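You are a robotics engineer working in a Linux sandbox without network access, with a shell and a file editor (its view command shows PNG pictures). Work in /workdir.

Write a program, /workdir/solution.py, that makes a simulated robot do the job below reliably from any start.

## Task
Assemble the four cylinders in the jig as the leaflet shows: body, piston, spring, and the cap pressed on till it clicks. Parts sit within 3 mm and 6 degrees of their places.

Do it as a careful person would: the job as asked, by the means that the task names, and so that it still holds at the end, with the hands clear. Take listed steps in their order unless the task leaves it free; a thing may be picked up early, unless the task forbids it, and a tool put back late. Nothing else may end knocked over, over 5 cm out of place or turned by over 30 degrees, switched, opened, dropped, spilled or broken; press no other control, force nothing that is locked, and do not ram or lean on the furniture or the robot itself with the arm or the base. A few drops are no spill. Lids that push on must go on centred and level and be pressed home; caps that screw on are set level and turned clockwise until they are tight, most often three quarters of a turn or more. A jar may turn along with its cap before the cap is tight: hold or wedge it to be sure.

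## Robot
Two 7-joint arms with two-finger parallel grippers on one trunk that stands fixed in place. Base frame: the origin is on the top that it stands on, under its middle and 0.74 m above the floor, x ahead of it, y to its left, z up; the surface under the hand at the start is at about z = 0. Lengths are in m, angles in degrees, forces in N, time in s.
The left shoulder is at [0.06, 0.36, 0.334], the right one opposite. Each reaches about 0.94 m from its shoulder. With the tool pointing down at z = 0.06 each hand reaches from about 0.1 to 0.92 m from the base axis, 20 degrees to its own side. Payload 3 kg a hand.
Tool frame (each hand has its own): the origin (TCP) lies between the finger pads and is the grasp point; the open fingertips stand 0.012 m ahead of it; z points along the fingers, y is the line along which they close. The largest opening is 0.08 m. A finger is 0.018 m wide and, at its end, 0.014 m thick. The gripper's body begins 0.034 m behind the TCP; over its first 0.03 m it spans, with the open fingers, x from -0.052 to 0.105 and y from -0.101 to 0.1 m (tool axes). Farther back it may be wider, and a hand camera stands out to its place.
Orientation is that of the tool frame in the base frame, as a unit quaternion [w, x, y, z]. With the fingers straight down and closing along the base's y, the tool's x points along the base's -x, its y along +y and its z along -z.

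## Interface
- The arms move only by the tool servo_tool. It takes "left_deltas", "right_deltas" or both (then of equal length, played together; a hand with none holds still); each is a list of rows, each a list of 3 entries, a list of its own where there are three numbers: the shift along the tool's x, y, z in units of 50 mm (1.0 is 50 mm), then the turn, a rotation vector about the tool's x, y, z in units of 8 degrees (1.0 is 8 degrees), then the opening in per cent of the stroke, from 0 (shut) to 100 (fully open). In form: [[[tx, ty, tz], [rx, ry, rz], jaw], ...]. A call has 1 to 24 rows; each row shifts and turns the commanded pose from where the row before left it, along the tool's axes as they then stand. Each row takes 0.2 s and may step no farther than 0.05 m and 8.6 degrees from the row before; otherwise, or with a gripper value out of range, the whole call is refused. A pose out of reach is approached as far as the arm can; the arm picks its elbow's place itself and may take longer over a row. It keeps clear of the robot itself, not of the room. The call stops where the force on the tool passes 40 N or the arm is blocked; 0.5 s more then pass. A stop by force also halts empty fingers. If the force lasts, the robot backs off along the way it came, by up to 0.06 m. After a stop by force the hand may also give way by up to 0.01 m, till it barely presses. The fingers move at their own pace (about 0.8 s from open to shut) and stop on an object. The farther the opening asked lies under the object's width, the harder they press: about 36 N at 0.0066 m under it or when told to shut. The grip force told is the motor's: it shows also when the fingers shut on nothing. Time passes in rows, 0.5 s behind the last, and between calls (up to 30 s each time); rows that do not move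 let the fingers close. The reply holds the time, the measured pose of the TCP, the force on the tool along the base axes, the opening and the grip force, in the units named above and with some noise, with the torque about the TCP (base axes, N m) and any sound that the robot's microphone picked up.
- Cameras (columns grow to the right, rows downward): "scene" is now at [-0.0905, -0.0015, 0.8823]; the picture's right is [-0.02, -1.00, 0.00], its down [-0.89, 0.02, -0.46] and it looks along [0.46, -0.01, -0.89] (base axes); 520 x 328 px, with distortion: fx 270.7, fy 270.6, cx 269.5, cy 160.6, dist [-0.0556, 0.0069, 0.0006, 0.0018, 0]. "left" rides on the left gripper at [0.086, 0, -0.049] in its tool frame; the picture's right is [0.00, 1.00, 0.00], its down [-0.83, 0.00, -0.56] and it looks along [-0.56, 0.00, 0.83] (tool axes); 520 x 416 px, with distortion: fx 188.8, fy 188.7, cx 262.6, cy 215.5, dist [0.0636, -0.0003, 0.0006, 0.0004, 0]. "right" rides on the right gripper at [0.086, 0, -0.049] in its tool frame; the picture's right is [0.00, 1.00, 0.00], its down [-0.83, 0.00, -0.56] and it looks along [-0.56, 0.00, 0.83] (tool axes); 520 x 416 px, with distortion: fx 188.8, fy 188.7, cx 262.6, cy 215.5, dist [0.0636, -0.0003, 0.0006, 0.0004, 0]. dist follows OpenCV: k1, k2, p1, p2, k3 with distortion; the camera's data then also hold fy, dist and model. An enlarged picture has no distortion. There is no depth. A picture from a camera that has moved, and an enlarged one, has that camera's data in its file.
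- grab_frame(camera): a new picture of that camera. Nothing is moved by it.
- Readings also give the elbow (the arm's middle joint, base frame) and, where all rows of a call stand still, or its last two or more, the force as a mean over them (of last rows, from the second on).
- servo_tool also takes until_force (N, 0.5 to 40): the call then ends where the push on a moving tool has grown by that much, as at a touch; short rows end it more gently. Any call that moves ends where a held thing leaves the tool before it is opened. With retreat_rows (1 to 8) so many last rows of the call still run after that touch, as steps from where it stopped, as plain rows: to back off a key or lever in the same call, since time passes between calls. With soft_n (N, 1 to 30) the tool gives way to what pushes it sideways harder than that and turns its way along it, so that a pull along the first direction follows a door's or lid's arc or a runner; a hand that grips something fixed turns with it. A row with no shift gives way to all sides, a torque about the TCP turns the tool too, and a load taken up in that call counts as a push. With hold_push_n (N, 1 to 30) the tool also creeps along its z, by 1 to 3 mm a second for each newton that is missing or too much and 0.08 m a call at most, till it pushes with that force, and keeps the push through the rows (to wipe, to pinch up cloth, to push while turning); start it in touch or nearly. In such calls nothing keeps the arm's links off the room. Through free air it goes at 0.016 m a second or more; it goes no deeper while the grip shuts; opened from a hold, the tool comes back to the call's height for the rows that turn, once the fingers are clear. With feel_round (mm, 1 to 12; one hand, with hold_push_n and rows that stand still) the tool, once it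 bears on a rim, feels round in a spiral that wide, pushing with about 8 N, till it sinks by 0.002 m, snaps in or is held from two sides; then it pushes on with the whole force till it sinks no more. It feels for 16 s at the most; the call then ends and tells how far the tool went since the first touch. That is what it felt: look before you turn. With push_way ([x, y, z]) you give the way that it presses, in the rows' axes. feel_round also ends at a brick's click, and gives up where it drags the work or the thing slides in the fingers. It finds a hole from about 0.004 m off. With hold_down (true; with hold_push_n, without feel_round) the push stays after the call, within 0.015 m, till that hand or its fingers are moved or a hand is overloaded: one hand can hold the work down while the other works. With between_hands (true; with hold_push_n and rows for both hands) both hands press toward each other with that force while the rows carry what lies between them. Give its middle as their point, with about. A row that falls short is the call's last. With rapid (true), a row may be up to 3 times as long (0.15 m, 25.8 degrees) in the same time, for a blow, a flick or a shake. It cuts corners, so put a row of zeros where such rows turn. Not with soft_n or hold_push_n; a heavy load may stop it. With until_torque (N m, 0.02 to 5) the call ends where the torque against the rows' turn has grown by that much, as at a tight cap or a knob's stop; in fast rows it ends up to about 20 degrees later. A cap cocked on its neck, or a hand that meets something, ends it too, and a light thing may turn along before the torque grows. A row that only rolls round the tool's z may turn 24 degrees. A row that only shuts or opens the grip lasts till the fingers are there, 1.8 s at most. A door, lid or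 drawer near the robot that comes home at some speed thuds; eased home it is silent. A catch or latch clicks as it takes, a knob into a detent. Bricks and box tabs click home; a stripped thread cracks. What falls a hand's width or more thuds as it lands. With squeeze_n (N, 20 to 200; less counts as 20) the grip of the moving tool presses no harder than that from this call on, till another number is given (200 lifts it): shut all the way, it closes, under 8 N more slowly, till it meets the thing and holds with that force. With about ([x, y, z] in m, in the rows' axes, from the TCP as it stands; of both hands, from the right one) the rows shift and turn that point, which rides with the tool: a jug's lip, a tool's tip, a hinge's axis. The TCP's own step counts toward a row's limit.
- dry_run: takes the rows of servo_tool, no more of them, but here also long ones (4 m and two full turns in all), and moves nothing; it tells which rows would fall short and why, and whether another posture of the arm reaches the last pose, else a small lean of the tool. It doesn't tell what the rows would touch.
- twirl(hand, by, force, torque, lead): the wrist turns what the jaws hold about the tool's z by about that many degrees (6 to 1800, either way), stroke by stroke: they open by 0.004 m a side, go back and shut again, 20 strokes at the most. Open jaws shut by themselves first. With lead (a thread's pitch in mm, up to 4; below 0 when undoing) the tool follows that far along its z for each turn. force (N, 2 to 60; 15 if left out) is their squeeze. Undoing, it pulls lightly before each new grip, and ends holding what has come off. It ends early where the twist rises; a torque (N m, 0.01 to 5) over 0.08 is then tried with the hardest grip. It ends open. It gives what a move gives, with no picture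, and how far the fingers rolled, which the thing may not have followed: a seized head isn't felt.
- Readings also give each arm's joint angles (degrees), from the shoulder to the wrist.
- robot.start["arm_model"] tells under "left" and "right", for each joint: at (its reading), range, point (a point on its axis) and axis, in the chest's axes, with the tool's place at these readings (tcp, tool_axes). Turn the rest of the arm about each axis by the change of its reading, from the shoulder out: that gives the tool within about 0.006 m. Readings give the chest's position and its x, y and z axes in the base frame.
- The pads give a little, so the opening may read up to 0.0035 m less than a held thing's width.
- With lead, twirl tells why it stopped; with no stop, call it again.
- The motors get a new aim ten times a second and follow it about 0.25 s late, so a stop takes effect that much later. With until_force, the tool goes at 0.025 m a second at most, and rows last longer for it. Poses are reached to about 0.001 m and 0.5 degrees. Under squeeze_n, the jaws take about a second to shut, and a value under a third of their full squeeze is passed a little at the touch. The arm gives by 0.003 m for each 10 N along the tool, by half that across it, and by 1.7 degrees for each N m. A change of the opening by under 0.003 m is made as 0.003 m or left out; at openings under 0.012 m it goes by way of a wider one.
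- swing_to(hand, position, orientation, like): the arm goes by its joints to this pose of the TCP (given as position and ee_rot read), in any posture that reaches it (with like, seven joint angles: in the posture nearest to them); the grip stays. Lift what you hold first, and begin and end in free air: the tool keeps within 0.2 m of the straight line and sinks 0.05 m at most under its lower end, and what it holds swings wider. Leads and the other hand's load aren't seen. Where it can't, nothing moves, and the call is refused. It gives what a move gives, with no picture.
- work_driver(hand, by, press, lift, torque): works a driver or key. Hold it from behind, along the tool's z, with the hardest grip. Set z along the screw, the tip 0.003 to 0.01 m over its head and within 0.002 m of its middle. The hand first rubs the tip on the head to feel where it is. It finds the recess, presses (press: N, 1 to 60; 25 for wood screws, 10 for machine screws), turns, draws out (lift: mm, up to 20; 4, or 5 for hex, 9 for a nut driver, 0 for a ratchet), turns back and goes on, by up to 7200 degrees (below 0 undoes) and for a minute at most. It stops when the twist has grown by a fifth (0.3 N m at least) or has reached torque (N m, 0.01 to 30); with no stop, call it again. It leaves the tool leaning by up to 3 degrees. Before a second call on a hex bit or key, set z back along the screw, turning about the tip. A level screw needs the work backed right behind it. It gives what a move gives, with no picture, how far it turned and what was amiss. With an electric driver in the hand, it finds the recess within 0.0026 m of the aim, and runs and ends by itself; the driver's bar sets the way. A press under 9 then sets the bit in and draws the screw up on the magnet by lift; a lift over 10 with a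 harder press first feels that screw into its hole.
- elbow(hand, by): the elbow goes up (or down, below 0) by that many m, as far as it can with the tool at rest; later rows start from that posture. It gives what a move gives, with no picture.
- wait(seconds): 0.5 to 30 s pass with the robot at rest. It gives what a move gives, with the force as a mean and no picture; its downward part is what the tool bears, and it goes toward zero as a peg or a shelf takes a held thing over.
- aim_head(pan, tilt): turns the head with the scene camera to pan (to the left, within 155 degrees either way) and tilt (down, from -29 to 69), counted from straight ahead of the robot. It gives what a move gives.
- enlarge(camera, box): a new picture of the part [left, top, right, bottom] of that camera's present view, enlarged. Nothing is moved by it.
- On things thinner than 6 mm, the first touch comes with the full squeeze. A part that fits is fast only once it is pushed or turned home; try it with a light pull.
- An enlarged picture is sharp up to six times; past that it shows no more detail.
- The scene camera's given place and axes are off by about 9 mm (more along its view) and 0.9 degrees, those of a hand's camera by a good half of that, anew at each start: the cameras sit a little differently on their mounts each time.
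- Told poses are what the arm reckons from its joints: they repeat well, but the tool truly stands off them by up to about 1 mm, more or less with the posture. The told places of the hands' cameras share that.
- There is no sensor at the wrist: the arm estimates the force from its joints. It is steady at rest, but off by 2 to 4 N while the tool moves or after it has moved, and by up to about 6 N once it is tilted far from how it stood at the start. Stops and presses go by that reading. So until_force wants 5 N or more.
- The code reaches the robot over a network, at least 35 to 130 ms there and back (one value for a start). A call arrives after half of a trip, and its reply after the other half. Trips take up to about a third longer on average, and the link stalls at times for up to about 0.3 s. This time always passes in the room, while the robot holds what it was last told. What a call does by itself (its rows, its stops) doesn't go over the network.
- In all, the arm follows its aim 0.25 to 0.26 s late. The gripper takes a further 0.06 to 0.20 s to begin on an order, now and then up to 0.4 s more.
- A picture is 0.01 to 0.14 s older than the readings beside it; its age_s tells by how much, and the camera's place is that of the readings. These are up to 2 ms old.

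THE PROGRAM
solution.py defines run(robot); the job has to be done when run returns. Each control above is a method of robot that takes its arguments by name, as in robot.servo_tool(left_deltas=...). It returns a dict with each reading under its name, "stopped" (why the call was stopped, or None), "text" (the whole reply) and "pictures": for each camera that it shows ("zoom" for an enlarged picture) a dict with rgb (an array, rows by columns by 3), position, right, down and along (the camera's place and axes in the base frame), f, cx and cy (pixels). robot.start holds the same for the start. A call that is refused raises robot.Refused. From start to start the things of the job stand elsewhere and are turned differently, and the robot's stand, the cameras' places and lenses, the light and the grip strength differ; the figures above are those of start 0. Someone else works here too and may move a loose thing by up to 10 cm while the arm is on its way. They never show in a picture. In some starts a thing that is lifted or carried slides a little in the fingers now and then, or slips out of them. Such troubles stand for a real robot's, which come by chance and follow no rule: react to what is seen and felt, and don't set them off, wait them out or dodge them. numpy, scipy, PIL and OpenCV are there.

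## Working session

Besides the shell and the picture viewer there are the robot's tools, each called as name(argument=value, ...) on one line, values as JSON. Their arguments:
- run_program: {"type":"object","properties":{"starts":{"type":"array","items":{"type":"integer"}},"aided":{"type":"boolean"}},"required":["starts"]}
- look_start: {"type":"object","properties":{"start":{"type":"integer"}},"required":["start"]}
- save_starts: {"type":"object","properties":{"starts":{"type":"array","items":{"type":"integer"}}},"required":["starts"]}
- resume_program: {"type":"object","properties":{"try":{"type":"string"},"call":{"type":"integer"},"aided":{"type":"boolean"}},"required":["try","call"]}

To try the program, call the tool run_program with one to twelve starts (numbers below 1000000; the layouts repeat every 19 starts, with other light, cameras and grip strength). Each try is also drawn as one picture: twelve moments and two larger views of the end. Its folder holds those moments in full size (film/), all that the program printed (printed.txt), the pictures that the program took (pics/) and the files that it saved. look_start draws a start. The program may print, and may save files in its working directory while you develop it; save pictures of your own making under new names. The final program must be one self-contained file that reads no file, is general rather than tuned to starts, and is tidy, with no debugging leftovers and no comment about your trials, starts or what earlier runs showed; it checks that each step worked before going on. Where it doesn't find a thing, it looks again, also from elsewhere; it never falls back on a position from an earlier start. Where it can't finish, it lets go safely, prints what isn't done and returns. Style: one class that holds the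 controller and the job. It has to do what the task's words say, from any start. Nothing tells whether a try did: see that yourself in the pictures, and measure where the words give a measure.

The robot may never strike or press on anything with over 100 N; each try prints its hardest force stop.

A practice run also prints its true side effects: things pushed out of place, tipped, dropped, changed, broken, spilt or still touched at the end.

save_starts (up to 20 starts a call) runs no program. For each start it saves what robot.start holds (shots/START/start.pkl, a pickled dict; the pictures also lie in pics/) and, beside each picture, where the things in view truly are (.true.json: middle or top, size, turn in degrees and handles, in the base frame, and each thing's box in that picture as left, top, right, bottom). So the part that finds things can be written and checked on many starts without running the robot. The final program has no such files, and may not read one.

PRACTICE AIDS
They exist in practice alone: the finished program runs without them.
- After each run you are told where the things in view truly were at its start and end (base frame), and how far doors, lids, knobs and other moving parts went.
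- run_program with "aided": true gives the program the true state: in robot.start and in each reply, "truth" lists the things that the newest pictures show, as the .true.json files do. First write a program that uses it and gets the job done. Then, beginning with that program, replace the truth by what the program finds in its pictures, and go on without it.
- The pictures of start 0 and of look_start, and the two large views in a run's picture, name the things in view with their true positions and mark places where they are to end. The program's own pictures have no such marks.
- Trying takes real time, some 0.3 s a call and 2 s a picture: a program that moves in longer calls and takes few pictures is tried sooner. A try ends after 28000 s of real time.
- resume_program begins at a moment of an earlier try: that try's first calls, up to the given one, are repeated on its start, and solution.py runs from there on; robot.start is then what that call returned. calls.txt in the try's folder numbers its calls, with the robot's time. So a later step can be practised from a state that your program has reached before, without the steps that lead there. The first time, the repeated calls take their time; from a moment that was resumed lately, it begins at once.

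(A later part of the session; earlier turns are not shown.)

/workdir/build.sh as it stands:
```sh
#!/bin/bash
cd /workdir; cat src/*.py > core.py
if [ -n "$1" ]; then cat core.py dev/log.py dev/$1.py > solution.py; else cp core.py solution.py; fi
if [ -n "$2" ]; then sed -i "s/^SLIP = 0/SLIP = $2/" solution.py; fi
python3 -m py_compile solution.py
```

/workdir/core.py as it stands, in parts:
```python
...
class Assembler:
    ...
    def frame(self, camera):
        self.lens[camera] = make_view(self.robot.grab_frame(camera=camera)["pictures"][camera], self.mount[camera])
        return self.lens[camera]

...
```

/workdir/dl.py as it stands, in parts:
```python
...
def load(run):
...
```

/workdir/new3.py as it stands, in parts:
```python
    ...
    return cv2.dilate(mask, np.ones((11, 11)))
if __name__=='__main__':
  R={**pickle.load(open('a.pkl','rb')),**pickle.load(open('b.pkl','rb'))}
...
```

run_program(starts=[200,201,202,203,204,205,206,207,208,209,210,211], aided=false)

```text
start 200: the program ran to its end; ended at 785 s after 521 calls; force stops 0; side effects: none; picture: runs/038_start200/film.png
truly, at the start (base frame, m): black cylinder body middle [0.368, 0.28, 0.041], turned -90.0 degrees; small silver piston middle [0.402, -0.134, 0.024], turned -85.0 degrees; red cylinder body middle [0.404, 0.429, 0.017], turned -84.0 degrees; large black piston middle [0.283, -0.145, 0.024], turned -85.0 degrees; return spring middle [0.417, -0.073, 0.007], turned 0.0 degrees; silver cylinder body middle [0.261, 0.414, 0.017], turned -84.0 degrees; large black piston middle [0.462, -0.129, 0.024], turned -85.0 degrees; return spring middle [0.485, -0.067, 0.007], turned -156.0 degrees; black cylinder body middle [0.332, 0.421, 0.017], turned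 -84.0 degrees; small silver piston middle [0.343, -0.139, 0.024], turned -85.0 degrees; blue end cap middle [0.22, -0.279, 0.01], turned -110.0 degrees; blue end cap middle [0.284, -0.302, 0.01], turned -110.0 degrees; blue end cap middle [0.348, -0.326, 0.01], turned -110.0 degrees; blue end cap middle [0.412, -0.349, 0.01], turned -110.0 degrees; leaflet middle [0.642, 0.02, 0.133], turned -90.0 degrees; pressure gauge middle [0.473, 0.537, 0.027], turned -90.0 degrees
truly, at the end (base frame, m): black cylinder body middle [0.298, 0.182, 0.027], turned -122.0 degrees; small silver piston middle [0.299, -0.022, 0.037], turned -55.0 degrees; return spring middle [0.297, 0.182, 0.029], turned -146.0 degrees; red cylinder body middle [0.298, 0.114, 0.027], turned -145.0 degrees; return spring middle [0.298, 0.048, 0.029], turned 28.0 degrees; silver cylinder body middle [0.299, 0.046, 0.027], turned -39.0 degrees; large black piston middle [0.299, 0.046, 0.037], turned -40.0 degrees; return spring middle [0.299, -0.023, 0.029], turned 139.0 degrees; black cylinder body middle [0.298, -0.022, 0.027], turned -28.0 degrees; blue end cap middle [0.298, 0.183, 0.043], turned -79.0 degrees; blue end cap middle [0.298, 0.114, 0.043], turned 83.0 degrees; blue end cap middle [0.299, 0.046, 0.043], turned -95.0 degrees; blue end cap middle [0.299, -0.023, 0.043], turned -94.0 degrees

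start 201: the program ran to its end; ended at 1016 s after 640 calls; force stops 0; side effects: none; picture: runs/038_start201/film.png
truly, at the start (base frame, m): black cylinder body middle [0.375, 0.276, 0.041], turned -89.0 degrees; small silver piston middle [0.335, -0.144, 0.024], turned -90.0 degrees; red cylinder body middle [0.499, 0.418, 0.017], turned -81.0 degrees; large black piston middle [0.215, -0.143, 0.024], turned -90.0 degrees; silver cylinder body middle [0.357, 0.396, 0.017], turned -81.0 degrees; large black piston middle [0.395, -0.144, 0.024], turned -90.0 degrees; return spring middle [0.458, -0.134, 0.007], turned -73.0 degrees; black cylinder body middle [0.428, 0.407, 0.017], turned -81.0 degrees; small silver piston middle [0.275, -0.143, 0.024], turned -90.0 degrees; return spring middle [0.355, 0.077, 0.007], turned 41.0 degrees; blue end cap middle [0.202, -0.276, 0.01], turned -110.0 degrees; blue end cap middle [0.266, -0.3, 0.01], turned -110.0 degrees; blue end cap middle [0.33, -0.323, 0.01], turned -110.0 degrees; blue end cap middle [0.394, -0.346, 0.01], turned -110.0 degrees; leaflet middle [0.639, 0.032, 0.133], turned -89.0 degrees; pressure gauge middle [0.473, 0.537, 0.027], turned -90.0 degrees
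truly, at the end (base frame, m): black cylinder body middle [0.298, 0.182, 0.027], turned -89.0 degrees; small silver piston middle [0.298, -0.022, 0.037], turned -76.0 degrees; return spring middle [0.298, 0.113, 0.029], turned -142.0 degrees; red cylinder body middle [0.299, 0.114, 0.027], turned -142.0 degrees; silver cylinder body middle [0.298, 0.045, 0.027], turned 140.0 degrees; black cylinder body middle [0.298, -0.022, 0.027], turned -176.0 degrees; return spring middle [0.299, 0.182, 0.029], turned 26.0 degrees; blue end cap middle [0.298, 0.182, 0.042], turned -125.0 degrees; blue end cap middle [0.299, 0.114, 0.043], turned 135.0 degrees; blue end cap middle [0.298, 0.045, 0.043], turned -141.0 degrees; blue end cap middle [0.299, -0.023, 0.043], turned -19.0 degrees

start 202: the program ran to its end; ended at 1067 s after 721 calls; force stops 0; side effects: none; picture: runs/038_start202/film.png
truly, at the start (base frame, m): black cylinder body middle [0.368, 0.08, 0.041], turned -90.0 degrees; small silver piston middle [0.396, -0.308, 0.024], turned -83.0 degrees; return spring middle [0.488, -0.178, 0.007], turned -170.0 degrees; red cylinder body middle [0.387, 0.221, 0.017], turned -73.0 degrees; large black piston middle [0.277, -0.322, 0.024], turned -83.0 degrees; silver cylinder body middle [0.249, 0.179, 0.017], turned -73.0 degrees; large black piston middle [0.456, -0.3, 0.024], turned -83.0 degrees; black cylinder body middle [0.318, 0.2, 0.017], turned -73.0 degrees; small silver piston middle [0.337, -0.315, 0.024], turned -83.0 degrees; return spring middle [0.479, -0.104, 0.007], turned -103.0 degrees; blue end cap middle [0.279, -0.528, 0.01], turned -68.0 degrees; blue end cap middle [0.342, -0.502, 0.01], turned -68.0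 degrees; blue end cap middle [0.404, -0.476, 0.01], turned -68.0 degrees; leaflet middle [0.642, -0.18, 0.133], turned -90.0 degrees; pressure gauge middle [0.473, 0.337, 0.027], turned -90.0 degrees; long green tray middle [0.366, -0.311, 0.005], turned -83.0 degrees
truly, at the end (base frame, m): black cylinder body middle [0.298, -0.018, 0.027], turned -90.0 degrees; small silver piston middle [0.297, -0.222, 0.037], turned -50.0 degrees; return spring middle [0.297, -0.154, 0.029], turned 175.0 degrees; red cylinder body middle [0.298, -0.087, 0.027], turned 136.0 degrees; large black piston middle [0.298, -0.154, 0.037], turned -33.0 degrees; return spring middle [0.299, -0.018, 0.029], turned 153.0 degrees; silver cylinder body middle [0.298, -0.154, 0.027], turned -104.0 degrees; large black piston middle [0.299, -0.087, 0.037], turned -115.0 degrees; return spring middle [0.297, -0.222, 0.029], turned 103.0 degrees; black cylinder body middle [0.298, -0.222, 0.027], turned 77.0 degrees; small silver piston middle [0.299, -0.017, 0.037], turned -80.0 degrees; return spring middle [0.298, -0.086, 0.029], turned -148.0 degrees; blue end cap middle [0.298, -0.222, 0.042], turned 9.0 degrees; blue end cap middle [0.298, -0.154, 0.042], turned 7.0 degrees; blue end cap middle [0.299, -0.087, 0.043], turned 7.0 degrees; blue end cap middle [0.299, -0.018, 0.043], turned -8.0 degrees

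start 203: the program ran to its end; ended at 804 s after 517 calls; force stops 0; side effects: none; picture: runs/038_start203/film.png
truly, at the start (base frame, m): black cylinder body middle [0.368, 0.28, 0.041], turned -90.0 degrees; small silver piston middle [0.406, -0.13, 0.024], turned -95.0 degrees; return spring middle [0.3, 0.254, 0.007], turned -166.0 degrees; red cylinder body middle [0.377, 0.43, 0.017], turned -93.0 degrees; large black piston middle [0.286, -0.12, 0.024], turned -95.0 degrees; large black piston middle [0.466, -0.134, 0.024], turned -95.0 degrees; return spring middle [0.49, 0.112, 0.007], turned 164.0 degrees; black cylinder body middle [0.305, 0.434, 0.017], turned -93.0 degrees; small silver piston middle [0.346, -0.125, 0.024], turned -95.0 degrees; blue end cap middle [0.227, -0.285, 0.01], turned -84.0 degrees; blue end cap middle [0.295, -0.278, 0.01], turned -84.0 degrees; blue end cap middle [0.363, -0.271, 0.01], turned -84.0 degrees; blue end cap middle [0.43, -0.263, 0.01], turned -84.0 degrees; leaflet middle [0.64, 0.029, 0.133], turned -89.0 degrees; spring holder middle [0.424, 0.054, 0.009], turned -84.0 degrees; pressure gauge middle [0.473, 0.537, 0.027], turned -90.0 degrees
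truly, at the end (base frame, m): black cylinder body middle [0.298, 0.182, 0.027], turned -107.0 degrees; small silver piston middle [0.298, -0.022, 0.037], turned -95.0 degrees; return spring middle [0.298, 0.181, 0.029], turned -172.0 degrees; red cylinder body middle [0.298, 0.114, 0.027], turned -82.0 degrees; return spring middle [0.297, -0.022, 0.029], turned 55.0 degrees; silver cylinder body middle [0.298, 0.046, 0.027], turned -168.0 degrees; large black piston middle [0.298, 0.046, 0.037], turned -139.0 degrees; return spring middle [0.297, 0.114, 0.029], turned 179.0 degrees; black cylinder body middle [0.298, -0.022, 0.027], turned -172.0 degrees; blue end cap middle [0.298, -0.022, 0.043], turned -115.0 degrees; blue end cap middle [0.297, 0.114, 0.043], turned -114.0 degrees; blue end cap middle [0.299, 0.181, 0.043], turned 26.0 degrees; blue end cap middle [0.298, 0.046, 0.043], turned -70.0 degrees

start 204: the program ran to its end; ended at 811 s after 520 calls; force stops 0; side effects: none; picture: runs/038_start204/film.png
truly, at the start (base frame, m): black cylinder body middle [0.368, 0.23, 0.041], turned -90.0 degrees; small silver piston middle [0.414, -0.187, 0.024], turned -87.0 degrees; return spring middle [0.366, 0.003, 0.007], turned -65.0 degrees; red cylinder body middle [0.534, 0.353, 0.017], turned -100.0 degrees; large black piston middle [0.294, -0.192, 0.024], turned -87.0 degrees; return spring middle [0.376, 0.103, 0.007], turned 62.0 degrees; silver cylinder body middle [0.392, 0.379, 0.017], turned -100.0 degrees; large black piston middle [0.474, -0.184, 0.024], turned -87.0 degrees; black cylinder body middle [0.463, 0.366, 0.017], turned -100.0 degrees; small silver piston middle [0.354, -0.19, 0.024], turned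 -87.0 degrees; blue end cap middle [0.348, -0.313, 0.01], turned -90.0 degrees; blue end cap middle [0.416, -0.312, 0.01], turned -90.0 degrees; blue end cap middle [0.484, -0.312, 0.01], turned -90.0 degrees; blue end cap middle [0.552, -0.311, 0.01], turned -90.0 degrees; leaflet middle [0.642, -0.03, 0.133], turned -90.0 degrees; long grey tray middle [0.463, 0.366, 0.005], turned -100.0 degrees
truly, at the end (base frame, m): black cylinder body middle [0.298, 0.132, 0.027], turned -90.0 degrees; small silver piston middle [0.297, -0.073, 0.037], turned -104.0 degrees; return spring middle [0.298, 0.063, 0.029], turned -52.0 degrees; red cylinder body middle [0.299, 0.064, 0.027], turned -175.0 degrees; return spring middle [0.298, 0.133, 0.029], turned 52.0 degrees; silver cylinder body middle [0.298, -0.004, 0.027], turned -161.0 degrees; return spring middle [0.296, -0.073, 0.029], turned 112.0 degrees; black cylinder body middle [0.297, -0.072, 0.027], turned -131.0 degrees; blue end cap middle [0.298, 0.132, 0.042], turned -33.0 degrees; blue end cap middle [0.299, 0.064, 0.042], turned -90.0 degrees; blue end cap middle [0.298, -0.004, 0.043], turned -30.0 degrees; blue end cap middle [0.297, -0.072, 0.043], turned 90.0 degrees

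start 205: the program ran to its end; ended at 1433 s after 915 calls; force stops 1, the hardest at 40 N; side effects: none; picture: runs/038_start205/film.png
truly, at the start (base frame, m): black cylinder body middle [0.368, 0.28, 0.041], turned -90.0 degrees; small silver piston middle [0.385, -0.151, 0.024], turned -90.0 degrees; red cylinder body middle [0.397, 0.395, 0.017], turned -105.0 degrees; large black piston middle [0.265, -0.151, 0.024], turned -90.0 degrees; large black piston middle [0.445, -0.151, 0.024], turned -90.0 degrees; return spring middle [0.436, 0.209, 0.007], turned 90.0 degrees; black cylinder body middle [0.327, 0.414, 0.017], turned -105.0 degrees; small silver piston middle [0.325, -0.151, 0.024], turned -90.0 degrees; return spring middle [0.46, 0.048, 0.007], turned 86.0 degrees; blue end cap middle [0.253, -0.334, 0.01], turned -71.0 degrees; blue end cap middle [0.317, -0.312, 0.01], turned -71.0 degrees; blue end cap middle [0.382, -0.29, 0.01], turned -71.0 degrees; blue end cap middle [0.446, -0.269, 0.01], turned -71.0 degrees; leaflet middle [0.642, 0.02, 0.133], turned -90.0 degrees; pressure gauge middle [0.473, 0.537, 0.027], turned -90.0 degrees; green air coupling middle [0.473, 0.593, 0.027], turned -90.0 degrees
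truly, at the end (base frame, m): black cylinder body middle [0.298, 0.183, 0.027], turned -106.0 degrees; small silver piston middle [0.306, -0.015, 0.038], turned -61.0 degrees; return spring middle [0.298, 0.183, 0.029], turned -63.0 degrees; red cylinder body middle [0.298, 0.114, 0.027], turned -119.0 degrees; large black piston middle [0.298, 0.114, 0.037], turned -75.0 degrees; return spring middle [0.194, -0.059, 0.018], turned 134.0 degrees; silver cylinder body middle [0.298, 0.047, 0.027], turned -58.0 degrees; large black piston middle [0.298, 0.046, 0.037], turned -41.0 degrees; return spring middle [0.297, 0.114, 0.029], turned 74.0 degrees; black cylinder body middle [0.298, -0.022, 0.027], turned -44.0 degrees; return spring middle [0.46, 0.048, 0.007], turned 86.0 degrees; blue end cap middle [0.253, -0.334, 0.01], turned -71.0 degrees; blue end cap middle [0.317, -0.312, 0.01], turned -71.0 degrees; blue end cap middle [0.298, 0.114, 0.043], turned -58.0 degrees; blue end cap middle [0.298, 0.183, 0.043], turned -56.0 degrees
Not done: cylinder 3 from the left lacks spring, cap.
Not done: cylinder 4 from the left lacks spring, cap.

start 206: the program ran to its end; ended at 790 s after 510 calls; force stops 0; side effects: none; picture: runs/038_start206/film.png
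truly, at the start (base frame, m): black cylinder body middle [0.378, 0.233, 0.041], turned -92.0 degrees; small silver piston middle [0.39, -0.166, 0.024], turned -89.0 degrees; return spring middle [0.576, 0.326, 0.007], turned 121.0 degrees; red cylinder body middle [0.404, 0.365, 0.017], turned -92.0 degrees; large black piston middle [0.27, -0.168, 0.024], turned -89.0 degrees; return spring middle [0.486, 0.034, 0.007], turned -40.0 degrees; silver cylinder body middle [0.261, 0.37, 0.017], turned -92.0 degrees; large black piston middle [0.45, -0.165, 0.024], turned -89.0 degrees; return spring middle [0.377, 0.106, 0.007], turned 100.0 degrees; black cylinder body middle [0.333, 0.368, 0.017], turned -92.0 degrees; small silver piston middle [0.33, -0.167, 0.024], turned -89.0 degrees; blue end cap middle [0.284, -0.309, 0.01], turned -102.0 degrees; blue end cap middle [0.35, -0.323, 0.01], turned -102.0 degrees; blue end cap middle [0.417, -0.337, 0.01], turned -102.0 degrees; blue end cap middle [0.483, -0.352, 0.01], turned -102.0 degrees; pressure gauge middle [0.473, 0.487, 0.027], turned -90.0 degrees
truly, at the end (base frame, m): black cylinder body middle [0.298, 0.132, 0.027], turned -107.0 degrees; small silver piston middle [0.298, -0.073, 0.037], turned -105.0 degrees; return spring middle [0.298, -0.074, 0.029], turned 48.0 degrees; red cylinder body middle [0.298, 0.064, 0.027], turned -46.0 degrees; return spring middle [0.3, -0.005, 0.029], turned -54.0 degrees; silver cylinder body middle [0.298, -0.004, 0.027], turned -62.0 degrees; return spring middle [0.298, 0.132, 0.029], turned 116.0 degrees; black cylinder body middle [0.298, -0.073, 0.027], turned 44.0 degrees; return spring middle [0.298, 0.063, 0.029], turned -54.0 degrees; blue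 end cap middle [0.298, 0.132, 0.043], turned -163.0 degrees; blue end cap middle [0.299, 0.064, 0.043], turned -87.0 degrees; blue end cap middle [0.298, -0.005, 0.043], turned -58.0 degrees; blue end cap middle [0.298, -0.073, 0.043], turned -87.0 degrees

start 207: the program ran to its end; ended at 1784 s after 1316 calls; force stops 0; side effects: none; picture: runs/038_start207/film.png
truly, at the start (base frame, m): black cylinder body middle [0.377, 0.178, 0.041], turned -95.0 degrees; small silver piston middle [0.372, -0.211, 0.024], turned -76.0 degrees; red cylinder body middle [0.394, 0.329, 0.017], turned -84.0 degrees; large black piston middle [0.255, -0.239, 0.024], turned -76.0 degrees; return spring middle [0.343, 0.042, 0.007], turned 179.0 degrees; silver cylinder body middle [0.251, 0.315, 0.017], turned -84.0 degrees; large black piston middle [0.43, -0.197, 0.024], turned -76.0 degrees; return spring middle [0.484, 0.092, 0.007], turned 16.0 degrees; black cylinder body middle [0.323, 0.322, 0.017], turned -84.0 degrees; small silver piston middle [0.313, -0.225, 0.024], turned -76.0 degrees; blue end cap middle [0.349, -0.402, 0.01], turned -80.0 degrees; blue end cap middle [0.416, -0.391, 0.01], turned -80.0 degrees; blue end cap middle [0.483, -0.38, 0.01], turned -80.0 degrees; blue end cap middle [0.551, -0.368, 0.01], turned -80.0 degrees; leaflet middle [0.642, -0.078, 0.133], turned -91.0 degrees; spring holder middle [0.413, -0.02, 0.009], turned -90.0 degrees
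truly, at the end (base frame, m): black cylinder body middle [0.298, 0.082, 0.027], turned -95.0 degrees; red cylinder body middle [0.298, 0.014, 0.027], turned -53.0 degrees; large black piston middle [0.298, -0.054, 0.037], turned -76.0 degrees; silver cylinder body middle [0.298, -0.054, 0.027], turned -81.0 degrees; large black piston middle [0.299, 0.014, 0.037], turned -30.0 degrees; black cylinder body middle [0.299, -0.122, 0.027], turned -58.0 degrees; small silver piston middle [0.299, -0.122, 0.037], turned -61.0 degrees; blue end cap middle [0.298, 0.082, 0.042], turned -45.0 degrees; blue end cap middle [0.298, 0.014, 0.042], turned -18.0 degrees; blue end cap middle [0.298, -0.054, 0.043], turned -27.0 degrees; blue end cap middle [0.551, -0.368, 0.01], turned -80.0 degrees
Not done: cylinder 4 from the left lacks spring, cap.

start 208: the program ran to its end; ended at 862 s after 546 calls; force stops 0; side effects: none; picture: runs/038_start208/film.png
truly, at the start (base frame, m): black cylinder body middle [0.368, 0.18, 0.041], turned -90.0 degrees; small silver piston middle [0.352, -0.233, 0.024], turned -99.0 degrees; return spring middle [0.502, 0.07, 0.007], turned -101.0 degrees; red cylinder body middle [0.433, 0.293, 0.017], turned -85.0 degrees; large black piston middle [0.233, -0.215, 0.024], turned -99.0 degrees; return spring middle [0.373, 0.257, 0.01], turned -168.0 degrees; silver cylinder body middle [0.29, 0.282, 0.017], turned -85.0 degrees; large black piston middle [0.411, -0.242, 0.024], turned -99.0 degrees; black cylinder body middle [0.362, 0.287, 0.017], turned -85.0 degrees; small silver piston middle [0.292, -0.224, 0.024], turned -99.0 degrees; return spring middle [0.35, -0.124, 0.007], turned -132.0 degrees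; blue end cap middle [0.334, -0.387, 0.01], turned -83.0 degrees; blue end cap middle [0.401, -0.379, 0.01], turned -83.0 degrees; blue end cap middle [0.469, -0.371, 0.01], turned -83.0 degrees; blue end cap middle [0.537, -0.363, 0.01], turned -83.0 degrees; leaflet middle [0.642, -0.08, 0.133], turned -90.0 degrees
truly, at the end (base frame, m): black cylinder body middle [0.298, 0.082, 0.027], turned -135.0 degrees; small silver piston middle [0.298, -0.122, 0.037], turned -66.0 degrees; return spring middle [0.297, -0.055, 0.029], turned -96.0 degrees; red cylinder body middle [0.297, 0.014, 0.027], turned -22.0 degrees; return spring middle [0.297, -0.122, 0.029], turned 99.0 degrees; silver cylinder body middle [0.298, -0.054, 0.027], turned -104.0 degrees; large black piston middle [0.298, -0.054, 0.037], turned -50.0 degrees; return spring middle [0.297, 0.08, 0.029], turned 65.0 degrees; black cylinder body middle [0.298, -0.122, 0.027], turned 111.0 degrees; return spring middle [0.296, 0.015, 0.029], turned -86.0 degrees; blue end cap middle [0.298, 0.082, 0.042], turned -145.0 degrees; blue end cap middle [0.297, 0.014, 0.042], turned -174.0 degrees; blue end cap middle [0.298, -0.055, 0.043], turned -83.0 degrees; blue end cap middle [0.297, -0.122, 0.043], turned 81.0 degrees

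start 209: the program ran to its end; ended at 812 s after 525 calls; force stops 0; side effects: none; picture: runs/038_start209/film.png
truly, at the start (base frame, m): black cylinder body middle [0.368, 0.18, 0.041], turned -90.0 degrees; small silver piston middle [0.397, -0.223, 0.024], turned -91.0 degrees; return spring middle [0.39, 0.07, 0.007], turned 67.0 degrees; red cylinder body middle [0.431, 0.343, 0.017], turned -89.0 degrees; large black piston middle [0.277, -0.22, 0.024], turned -91.0 degrees; return spring middle [0.521, -0.101, 0.007], turned -15.0 degrees; silver cylinder body middle [0.287, 0.341, 0.017], turned -89.0 degrees; large black piston middle [0.457, -0.225, 0.024], turned -91.0 degrees; return spring middle [0.389, 0.241, 0.007], turned -171.0 degrees; black cylinder body middle [0.359, 0.342, 0.017], turned -89.0 degrees; small silver piston middle [0.337, -0.222, 0.024], turned -91.0 degrees; return spring middle [0.512, 0.03, 0.007], turned 144.0 degrees; blue end cap middle [0.219, -0.415, 0.01], turned -87.0 degrees; blue end cap middle [0.287, -0.412, 0.01], turned -87.0 degrees; blue end cap middle [0.355, -0.408, 0.01], turned -87.0 degrees; blue end cap middle [0.423, -0.404, 0.01], turned -87.0 degrees
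truly, at the end (base frame, m): black cylinder body middle [0.298, 0.082, 0.027], turned -90.0 degrees; small silver piston middle [0.298, -0.122, 0.037], turned -108.0 degrees; return spring middle [0.298, -0.123, 0.029], turned 113.0 degrees; red cylinder body middle [0.298, 0.014, 0.027], turned -31.0 degrees; return spring middle [0.299, -0.053, 0.029], turned -180.0 degrees; silver cylinder body middle [0.298, -0.054, 0.027], turned 81.0 degrees; large black piston middle [0.298, -0.054, 0.037], turned -137.0 degrees; return spring middle [0.299, 0.082, 0.029], turned 175.0 degrees; black cylinder body middle [0.298, -0.122, 0.027], turned 135.0 degrees; return spring middle [0.298, 0.016, 0.029], turned 6.0 degrees; blue end cap middle [0.298, -0.054, 0.043], turned -134.0 degrees; blue end cap middle [0.298, 0.014, 0.043], turned -133.0 degrees; blue end cap middle [0.298, 0.083, 0.043], turned 62.0 degrees; blue end cap middle [0.298, -0.122, 0.043], turned -101.0 degrees

start 210: the program ran to its end; ended at 837 s after 559 calls; force stops 0; side effects: none; picture: runs/038_start210/film.png
truly, at the start (base frame, m): black cylinder body middle [0.368, 0.28, 0.041], turned -90.0 degrees; small silver piston middle [0.357, -0.155, 0.024], turned -89.0 degrees; red cylinder body middle [0.533, 0.422, 0.017], turned -74.0 degrees; large black piston middle [0.237, -0.157, 0.024], turned -89.0 degrees; return spring middle [0.515, 0.034, 0.007], turned 80.0 degrees; silver cylinder body middle [0.394, 0.382, 0.017], turned -74.0 degrees; large black piston middle [0.417, -0.154, 0.024], turned -89.0 degrees; black cylinder body middle [0.463, 0.402, 0.017], turned -74.0 degrees; small silver piston middle [0.297, -0.156, 0.024], turned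 -89.0 degrees; blue end cap middle [0.184, -0.272, 0.01], turned -92.0 degrees; blue end cap middle [0.252, -0.275, 0.01], turned -92.0 degrees; blue end cap middle [0.319, -0.278, 0.01], turned -92.0 degrees; blue end cap middle [0.387, -0.281, 0.01], turned -92.0 degrees; leaflet middle [0.649, 0.011, 0.133], turned -89.0 degrees; pressure gauge middle [0.473, 0.537, 0.027], turned -90.0 degrees; green air coupling middle [0.473, 0.593, 0.027], turned -90.0 degrees
truly, at the end (base frame, m): black cylinder body middle [0.298, 0.182, 0.027], turned -89.0 degrees; small silver piston middle [0.297, -0.022, 0.037], turned -74.0 degrees; red cylinder body middle [0.297, 0.114, 0.027], turned -136.0 degrees; return spring middle [0.298, 0.113, 0.029], turned 123.0 degrees; silver cylinder body middle [0.298, 0.047, 0.027], turned -135.0 degrees; black cylinder body middle [0.298, -0.022, 0.027], turned -162.0 degrees; blue end cap middle [0.298, 0.047, 0.043], turned -33.0 degrees; blue end cap middle [0.298, 0.182, 0.043], turned -47.0 degrees; blue end cap middle [0.297, 0.114, 0.043], turned -45.0 degrees; blue end cap middle [0.298, -0.021, 0.043], turned -46.0 degrees

start 211: the program ran to its end; ended at 873 s after 550 calls; force stops 0; side effects: none; picture: runs/038_start211/film.png
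truly, at the start (base frame, m): black cylinder body middle [0.368, -0.02, 0.041], turned -90.0 degrees; small silver piston middle [0.428, -0.44, 0.024], turned -89.0 degrees; red cylinder body middle [0.405, 0.117, 0.017], turned -91.0 degrees; large black piston middle [0.308, -0.442, 0.024], turned -89.0 degrees; silver cylinder body middle [0.261, 0.119, 0.017], turned -91.0 degrees; large black piston middle [0.488, -0.44, 0.024], turned -89.0 degrees; return spring middle [0.483, -0.168, 0.007], turned 33.0 degrees; black cylinder body middle [0.333, 0.118, 0.017], turned -91.0 degrees; small silver piston middle [0.368, -0.441, 0.024], turned -89.0 degrees; return spring middle [0.507, -0.661, 0.007], turned 70.0 degrees; blue end cap middle [0.299, -0.568, 0.01], turned -98.0 degrees; blue end cap middle [0.367, -0.577, 0.01], turned -98.0 degrees; blue end cap middle [0.434, -0.586, 0.01], turned -98.0 degrees; leaflet middle [0.648, -0.296, 0.133], turned -91.0 degrees; long green tray middle [0.398, -0.441, 0.005], turned -89.0 degrees; pressure gauge middle [0.473, 0.237, 0.027], turned -90.0 degrees
truly, at the end (base frame, m): black cylinder body middle [0.298, -0.118, 0.027], turned -106.0 degrees; small silver piston middle [0.298, -0.322, 0.037], turned -41.0 degrees; return spring middle [0.298, -0.323, 0.029], turned 25.0 degrees; red cylinder body middle [0.298, -0.186, 0.027], turned -77.0 degrees; return spring middle [0.298, -0.118, 0.029], turned -147.0 degrees; silver cylinder body middle [0.299, -0.254, 0.027], turned -108.0 degrees; black cylinder body middle [0.298, -0.322, 0.027], turned -64.0 degrees; blue end cap middle [0.298, -0.118, 0.043], turned -7.0 degrees; blue end cap middle [0.298, -0.186, 0.043], turned -37.0 degrees;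 blue end cap middle [0.299, -0.254, 0.043], turned -23.0 degrees; blue end cap middle [0.298, -0.322, 0.043], turned -53.0 degrees
```

View /workdir/runs/038_start205/film.png

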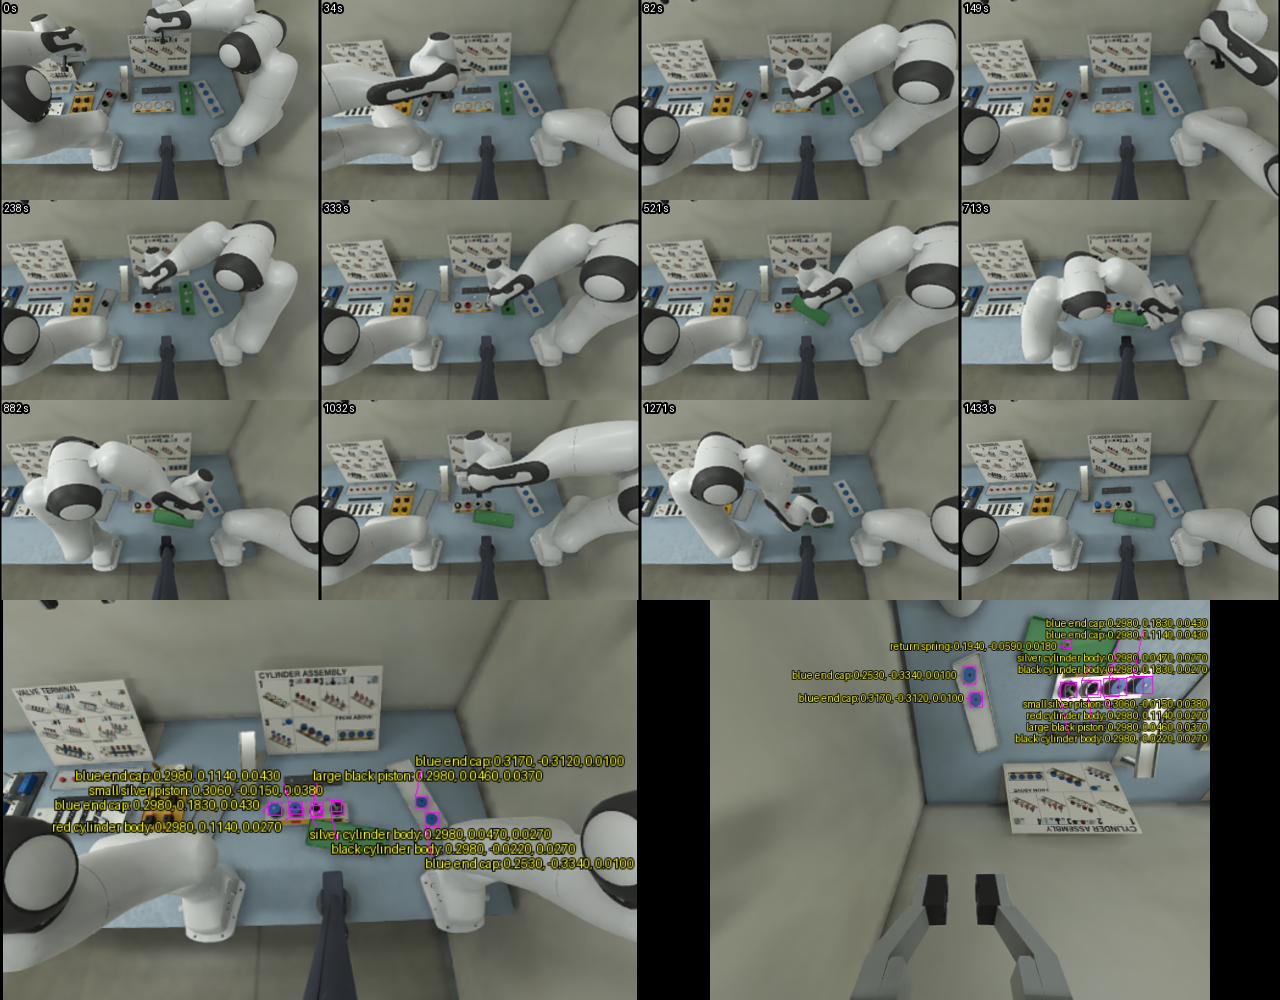

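View /workdir/runs/038_start207/film.png

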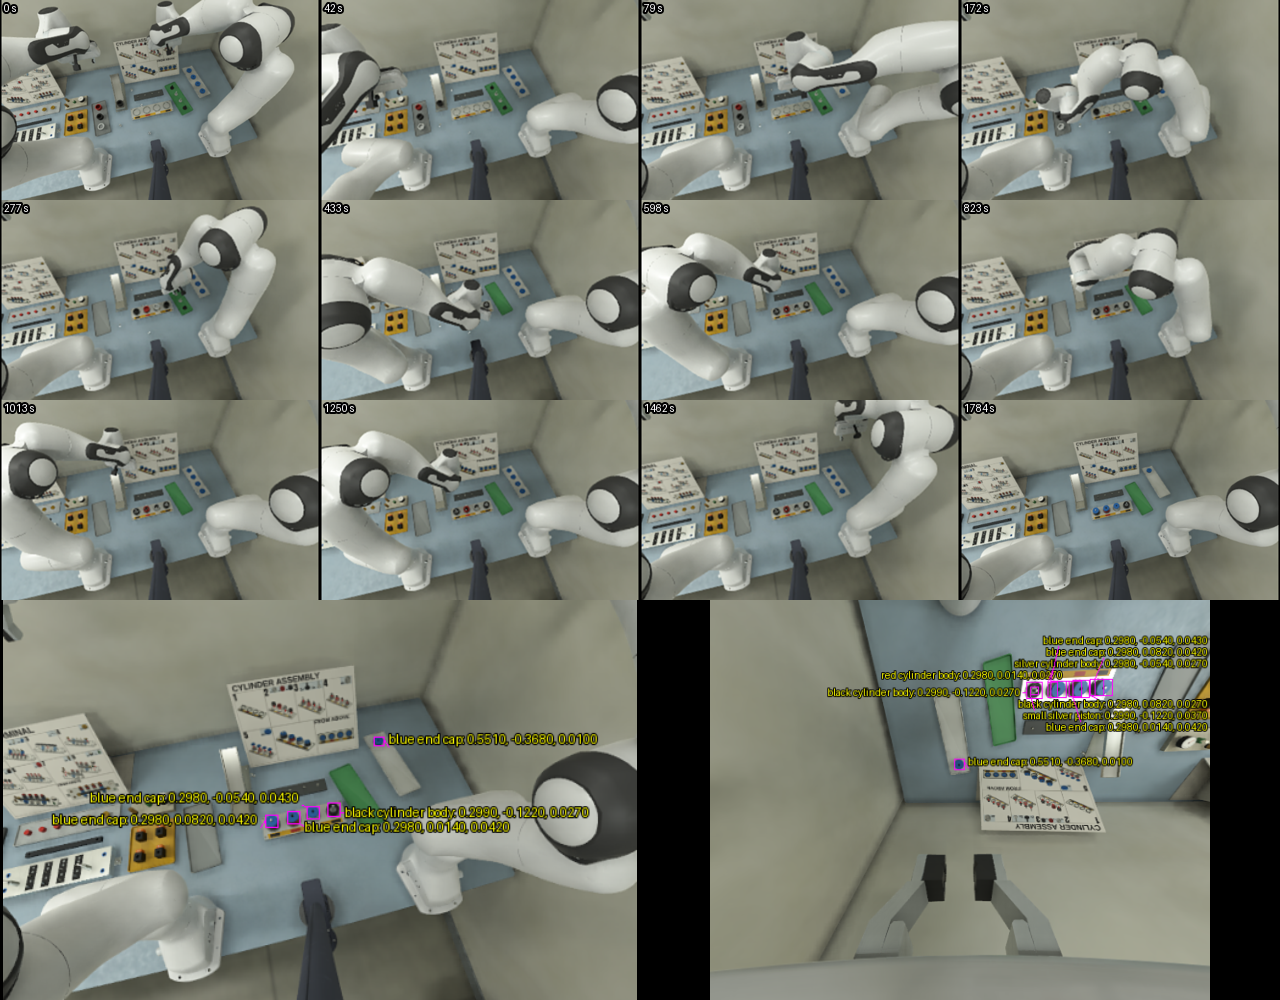

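```bash
cd /workdir; ls runs/038_start205 runs/038_start205/pics | head -20; sed -n 1,5p runs/038_start205/calls.txt | cut -c1-200; cat runs/038_start205/printed.txt | tail -5
```

```text
runs/038_start205:
calls.txt
film
film.png
pics
printed.txt
solution.py

runs/038_start205/pics:
000_left.json
000_left.png
000_right.json
000_right.png
000_scene.json
000_scene.png
008_scene.json
008_scene.png
010_left.json
010_left.png
015_left.json
1 1.0 s servo_tool
2 3.3 s swing_to
3 4.5 s servo_tool
4 5.5 s servo_tool
5 7.8 s swing_to
Not done: cylinder 3 from the left lacks spring, cap.
Not done: cylinder 4 from the left lacks spring, cap.
```

```bash
cd /workdir && ./build.sh trace
```

```text
(no output)
```

run_program(starts=[205,207], aided=true)

```text
start 205: the program ran to its end; ended at 788 s after 511 calls; force stops 0; side effects: none; picture: runs/039_start205/film.png
truly, at the start (base frame, m): black cylinder body middle [0.368, 0.28, 0.041], turned -90.0 degrees; small silver piston middle [0.385, -0.151, 0.024], turned -90.0 degrees; red cylinder body middle [0.397, 0.395, 0.017], turned -105.0 degrees; large black piston middle [0.265, -0.151, 0.024], turned -90.0 degrees; large black piston middle [0.445, -0.151, 0.024], turned -90.0 degrees; return spring middle [0.436, 0.209, 0.007], turned 90.0 degrees; black cylinder body middle [0.327, 0.414, 0.017], turned -105.0 degrees; small silver piston middle [0.325, -0.151, 0.024], turned -90.0 degrees; return spring middle [0.46, 0.048, 0.007], turned 86.0 degrees; blue end cap middle [0.253, -0.334, 0.01], turned -71.0 degrees; blue end cap middle [0.317, -0.312, 0.01], turned -71.0 degrees; blue end cap middle [0.382, -0.29, 0.01], turned -71.0 degrees; blue end cap middle [0.446,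 -0.269, 0.01], turned -71.0 degrees; leaflet middle [0.642, 0.02, 0.133], turned -90.0 degrees; pressure gauge middle [0.473, 0.537, 0.027], turned -90.0 degrees; green air coupling middle [0.473, 0.593, 0.027], turned -90.0 degrees
truly, at the end (base frame, m): black cylinder body middle [0.298, 0.182, 0.027], turned -76.0 degrees; small silver piston middle [0.297, -0.022, 0.037], turned -121.0 degrees; return spring middle [0.299, 0.183, 0.029], turned -91.0 degrees; red cylinder body middle [0.298, 0.114, 0.027], turned -131.0 degrees; silver cylinder body middle [0.298, 0.045, 0.027], turned 180.0 degrees; return spring middle [0.297, 0.114, 0.029], turned 80.0 degrees; black cylinder body middle [0.297, -0.022, 0.027], turned 180.0 degrees; return spring middle [0.298, -0.021, 0.029], turned -157.0 degrees; blue end cap middle [0.297, -0.022, 0.042], turned -71.0 degrees; blue end cap middle [0.298, 0.045, 0.043], turned -116.0 degrees; blue end cap middle [0.297, 0.114, 0.043], turned -41.0 degrees; blue end cap middle [0.299, 0.183, 0.043], turned -27.0 degrees
stacks [4, 4, 4, 4] pressed [0, 1, 2, 3] calls 511 pics 132 time 787.8 bumps 0 put_down@346

start 207: the program ran to its end; ended at 1022 s after 656 calls; force stops 0; side effects: none; picture: runs/039_start207/film.png
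truly, at the start (base frame, m): black cylinder body middle [0.377, 0.178, 0.041], turned -95.0 degrees; small silver piston middle [0.372, -0.211, 0.024], turned -76.0 degrees; red cylinder body middle [0.394, 0.329, 0.017], turned -84.0 degrees; large black piston middle [0.255, -0.239, 0.024], turned -76.0 degrees; return spring middle [0.343, 0.042, 0.007], turned 179.0 degrees; silver cylinder body middle [0.251, 0.315, 0.017], turned -84.0 degrees; large black piston middle [0.43, -0.197, 0.024], turned -76.0 degrees; return spring middle [0.484, 0.092, 0.007], turned 16.0 degrees; black cylinder body middle [0.323, 0.322, 0.017], turned -84.0 degrees; small silver piston middle [0.313, -0.225, 0.024], turned -76.0 degrees; blue end cap middle [0.349, -0.402, 0.01], turned -80.0 degrees; blue end cap middle [0.416, -0.391, 0.01], turned -80.0 degrees; blue end cap middle [0.483, -0.38, 0.01], turned -80.0 degrees; blue end cap middle [0.551, -0.368, 0.01], turned -80.0 degrees; leaflet middle [0.642, -0.078, 0.133], turned -91.0 degrees; spring holder middle [0.413, -0.02, 0.009], turned -90.0 degrees
truly, at the end (base frame, m): black cylinder body middle [0.298, 0.082, 0.027], turned -110.0 degrees; small silver piston middle [0.298, 0.082, 0.037], turned -30.0 degrees; return spring middle [0.297, 0.015, 0.029], turned 114.0 degrees; red cylinder body middle [0.297, 0.014, 0.027], turned -110.0 degrees; return spring middle [0.298, -0.055, 0.029], turned 99.0 degrees; silver cylinder body middle [0.298, -0.055, 0.027], turned -68.0 degrees; large black piston middle [0.297, 0.014, 0.037], turned -31.0 degrees; return spring middle [0.299, -0.122, 0.029], turned -173.0 degrees; black cylinder body middle [0.298, -0.122, 0.027], turned -84.0 degrees; small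 silver piston middle [0.298, -0.122, 0.037], turned -76.0 degrees; return spring middle [0.297, 0.083, 0.029], turned -24.0 degrees; blue end cap middle [0.298, 0.082, 0.043], turned 152.0 degrees; blue end cap middle [0.297, 0.014, 0.043], turned 69.0 degrees; blue end cap middle [0.298, -0.055, 0.043], turned -80.0 degrees; blue end cap middle [0.298, -0.122, 0.043], turned 57.0 degrees
stacks [4, 4, 4, 4] pressed [0, 1, 2, 3] calls 656 pics 173 time 1021.9 bumps 0 measure@314 examine@314 measure@322 examine@322 measure@394 examine@394 put_down@407
```

```bash
cd /workdir && awk '$2>330 && $2<560 {printf "%s:%s:%s ", $1,$2,substr($4,1,5)}' runs/038_start205/calls.txt | fold -w 4000 | head -c 5000; echo; ls runs/038_start205/pics/*.png | wc -l; ls runs/038_start205/pics/ | grep png | sed -n 90,130p | tr '\n' ' '; cat runs/038_start205/pics/$(ls runs/038_start205/pics | grep zoom.json | sed -n 40p); ls runs/038_start205/film
```

```text
224:331.1:servo 225:331.2:enlar 226:333.1:servo 227:334.5:servo 228:336.1:servo 229:339.6:servo 230:341.4:servo 231:343.0:servo 232:345.6:servo 233:345.7:enlar 234:347.2:servo 235:347.3:enlar 236:348.4:servo 237:349.6:servo 238:354.8:servo 239:356.2:servo 240:357.6:servo 241:357.6:enlar 242:360.6:servo 243:360.7:enlar 244:362.3:servo 245:363.5:servo 246:364.9:servo 247:368.5:servo 248:370.3:servo 249:371.9:servo 250:374.3:servo 251:374.3:enlar 252:375.6:servo 253:375.7:enlar 254:376.8:servo 255:378.0:servo 256:383.4:servo 257:384.8:servo 258:386.2:servo 259:386.3:enlar 260:388.7:servo 261:388.8:enlar 262:390.4:servo 263:391.6:servo 264:393.2:servo 265:396.6:servo 266:398.4:servo 267:400.0:servo 268:401.9:servo 269:402.0:enlar 270:403.3:servo 271:403.4:enlar 272:404.5:servo 273:405.9:servo 274:411.1:servo 275:412.5:servo 276:413.9:servo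 277:414.0:enlar 278:417.4:servo 279:417.5:enlar 280:419.5:servo 281:420.7:servo 282:422.3:servo 283:425.7:servo 284:427.5:servo 285:429.1:servo 286:430.9:servo 287:430.9:enlar 288:432.2:servo 289:432.3:enlar 290:433.2:servo 291:434.4:servo 292:438.6:servo 293:440.0:servo 294:441.4:servo 295:441.5:enlar 296:444.5:servo 297:444.6:enlar 298:446.4:servo 299:449.4:servo 300:450.8:servo 301:454.4:servo 302:456.2:servo 303:457.8:servo 304:459.3:servo 305:459.4:enlar 306:460.7:servo 307:460.8:enlar 308:461.7:servo 309:462.9:servo 310:467.1:servo 311:468.4:servo 312:469.8:servo 313:469.9:enlar 314:473.3:servo 315:473.4:enlar 316:475.1:servo 317:476.4:servo 318:477.9:servo 319:481.7:servo 320:487.7:servo 321:489.2:servo 322:492.3:servo 323:492.4:enlar 324:495.5:servo 325:495.6:enlar 326:501.4:servo 327:502.9:servo 328:505.8:servo 329:508.7:swing 330:510.3:servo 331:510.7:servo 332:512.3:servo 333:513.7:servo 334:515.7:servo 335:517.0:servo 336:520.7:swing 337:522.1:servo 338:522.2:enlar 339:524.5:servo 340:524.6:enlar 341:525.8:servo 342:529.5:swing 343:530.9:servo 344:531.0:enlar 345:532.2:servo 346:534.5:servo 347:534.5:enlar 348:537.3:servo 349:537.4:enlar 350:538.3:servo 351:538.4:enlar 352:539.8:servo 353:539.9:enlar 354:544.9:servo 355:545.0:enlar 356:548.5:servo 357:549.7:servo 358:551.3:servo 359:554.9:servo 360:556.6:servo 361:558.2:servo 
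196
286_zoom.png 288_zoom.png 294_zoom.png 296_zoom.png 305_zoom.png 307_zoom.png 313_zoom.png 315_zoom.png 324_zoom.png 326_zoom.png 333_zoom.png 335_zoom.png 343_zoom.png 345_zoom.png 352_zoom.png 354_zoom.png 363_zoom.png 365_zoom.png 379_zoom.png 381_zoom.png 385_zoom.png 388_zoom.png 390_zoom.png 392_zoom.png 394_zoom.png 396_zoom.png 405_zoom.png 407_zoom.png 425_zoom.png 427_zoom.png 429_zoom.png 440_zoom.png 442_zoom.png 449_zoom.png 466_zoom.png 468_zoom.png 470_zoom.png 486_zoom.png 488_zoom.png 495_zoom.png 512_zoom.png {"position": [0.3908, 0.0015, 0.1001], "right": [0.2573, -0.9664, -0.0048], "down": [-0.5666, -0.1548, 0.8094], "along": [-0.7829, -0.2054, -0.5873], "f": 510.4, "cx": 234.1, "cy": 231.0, "age_s": 0.121}00_0s.png
01_34s.png
02_82s.png
03_149s.png
04_238s.png
05_333s.png
06_521s.png
07_713s.png
08_882s.png
09_1032s.png
10_1271s.png
11_1433s.png
```

```bash
cd /workdir && cat > pm.py <<'E'
import sys,glob,json,cv2,numpy as np,os
def pics(run,start):
    d=f'runs/{int(run):03d}_start{start}'
    calls=[l.split() for l in open(d+'/calls.txt')]
    pc=[(int(c[0]),float(c[1])) for c in calls if c[3] in('enlarge','grab_frame')]
    fs=sorted([f for f in glob.glob(d+'/pics/*.png') if not os.path.basename(f).startswith('000')],key=lambda f:int(os.path.basename(f).split('_')[0]))
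    assert len(fs)==len(pc),(len(fs),len(pc))
    return [(n,t,f) for (n,t),f in zip(pc,fs)]
if __name__=='__main__':
    run,start,a,b=sys.argv[1:5]; cols=int(sys.argv[5]) if len(sys.argv)>5 else 4; w=1280//cols
    ims=[]
    for n,t,f in pics(run,start):
        if int(a)<=n<=int(b):
            im=cv2.imread(f); j=json.load(open(f[:-3]+'json'))
            s=w/max(im.shape[:2]); im=cv2.resize(im,None,fx=s,fy=s,interpolation=cv2.INTER_AREA); c=np.zeros((w,w,3),np.uint8); c[:im.shape[0],:im.shape[1]]=im[:w,:w]
            cv2.putText(c,f"#{n} {t:.0f}s {np.round(np.array(j['position'])*1e3).astype(int).tolist()}",(2,12),0,0.42,(0,255,255),1); ims.append(c)
    while len(ims)%cols: ims.append(np.zeros_like(ims[0]))
    cv2.imwrite('o.png',np.vstack([np.hstack(ims[i:i+cols]) for i in range(0,len(ims),cols)]))
E
python3 pm.py 38 205 313 355 4
```

```text
(no output)
```

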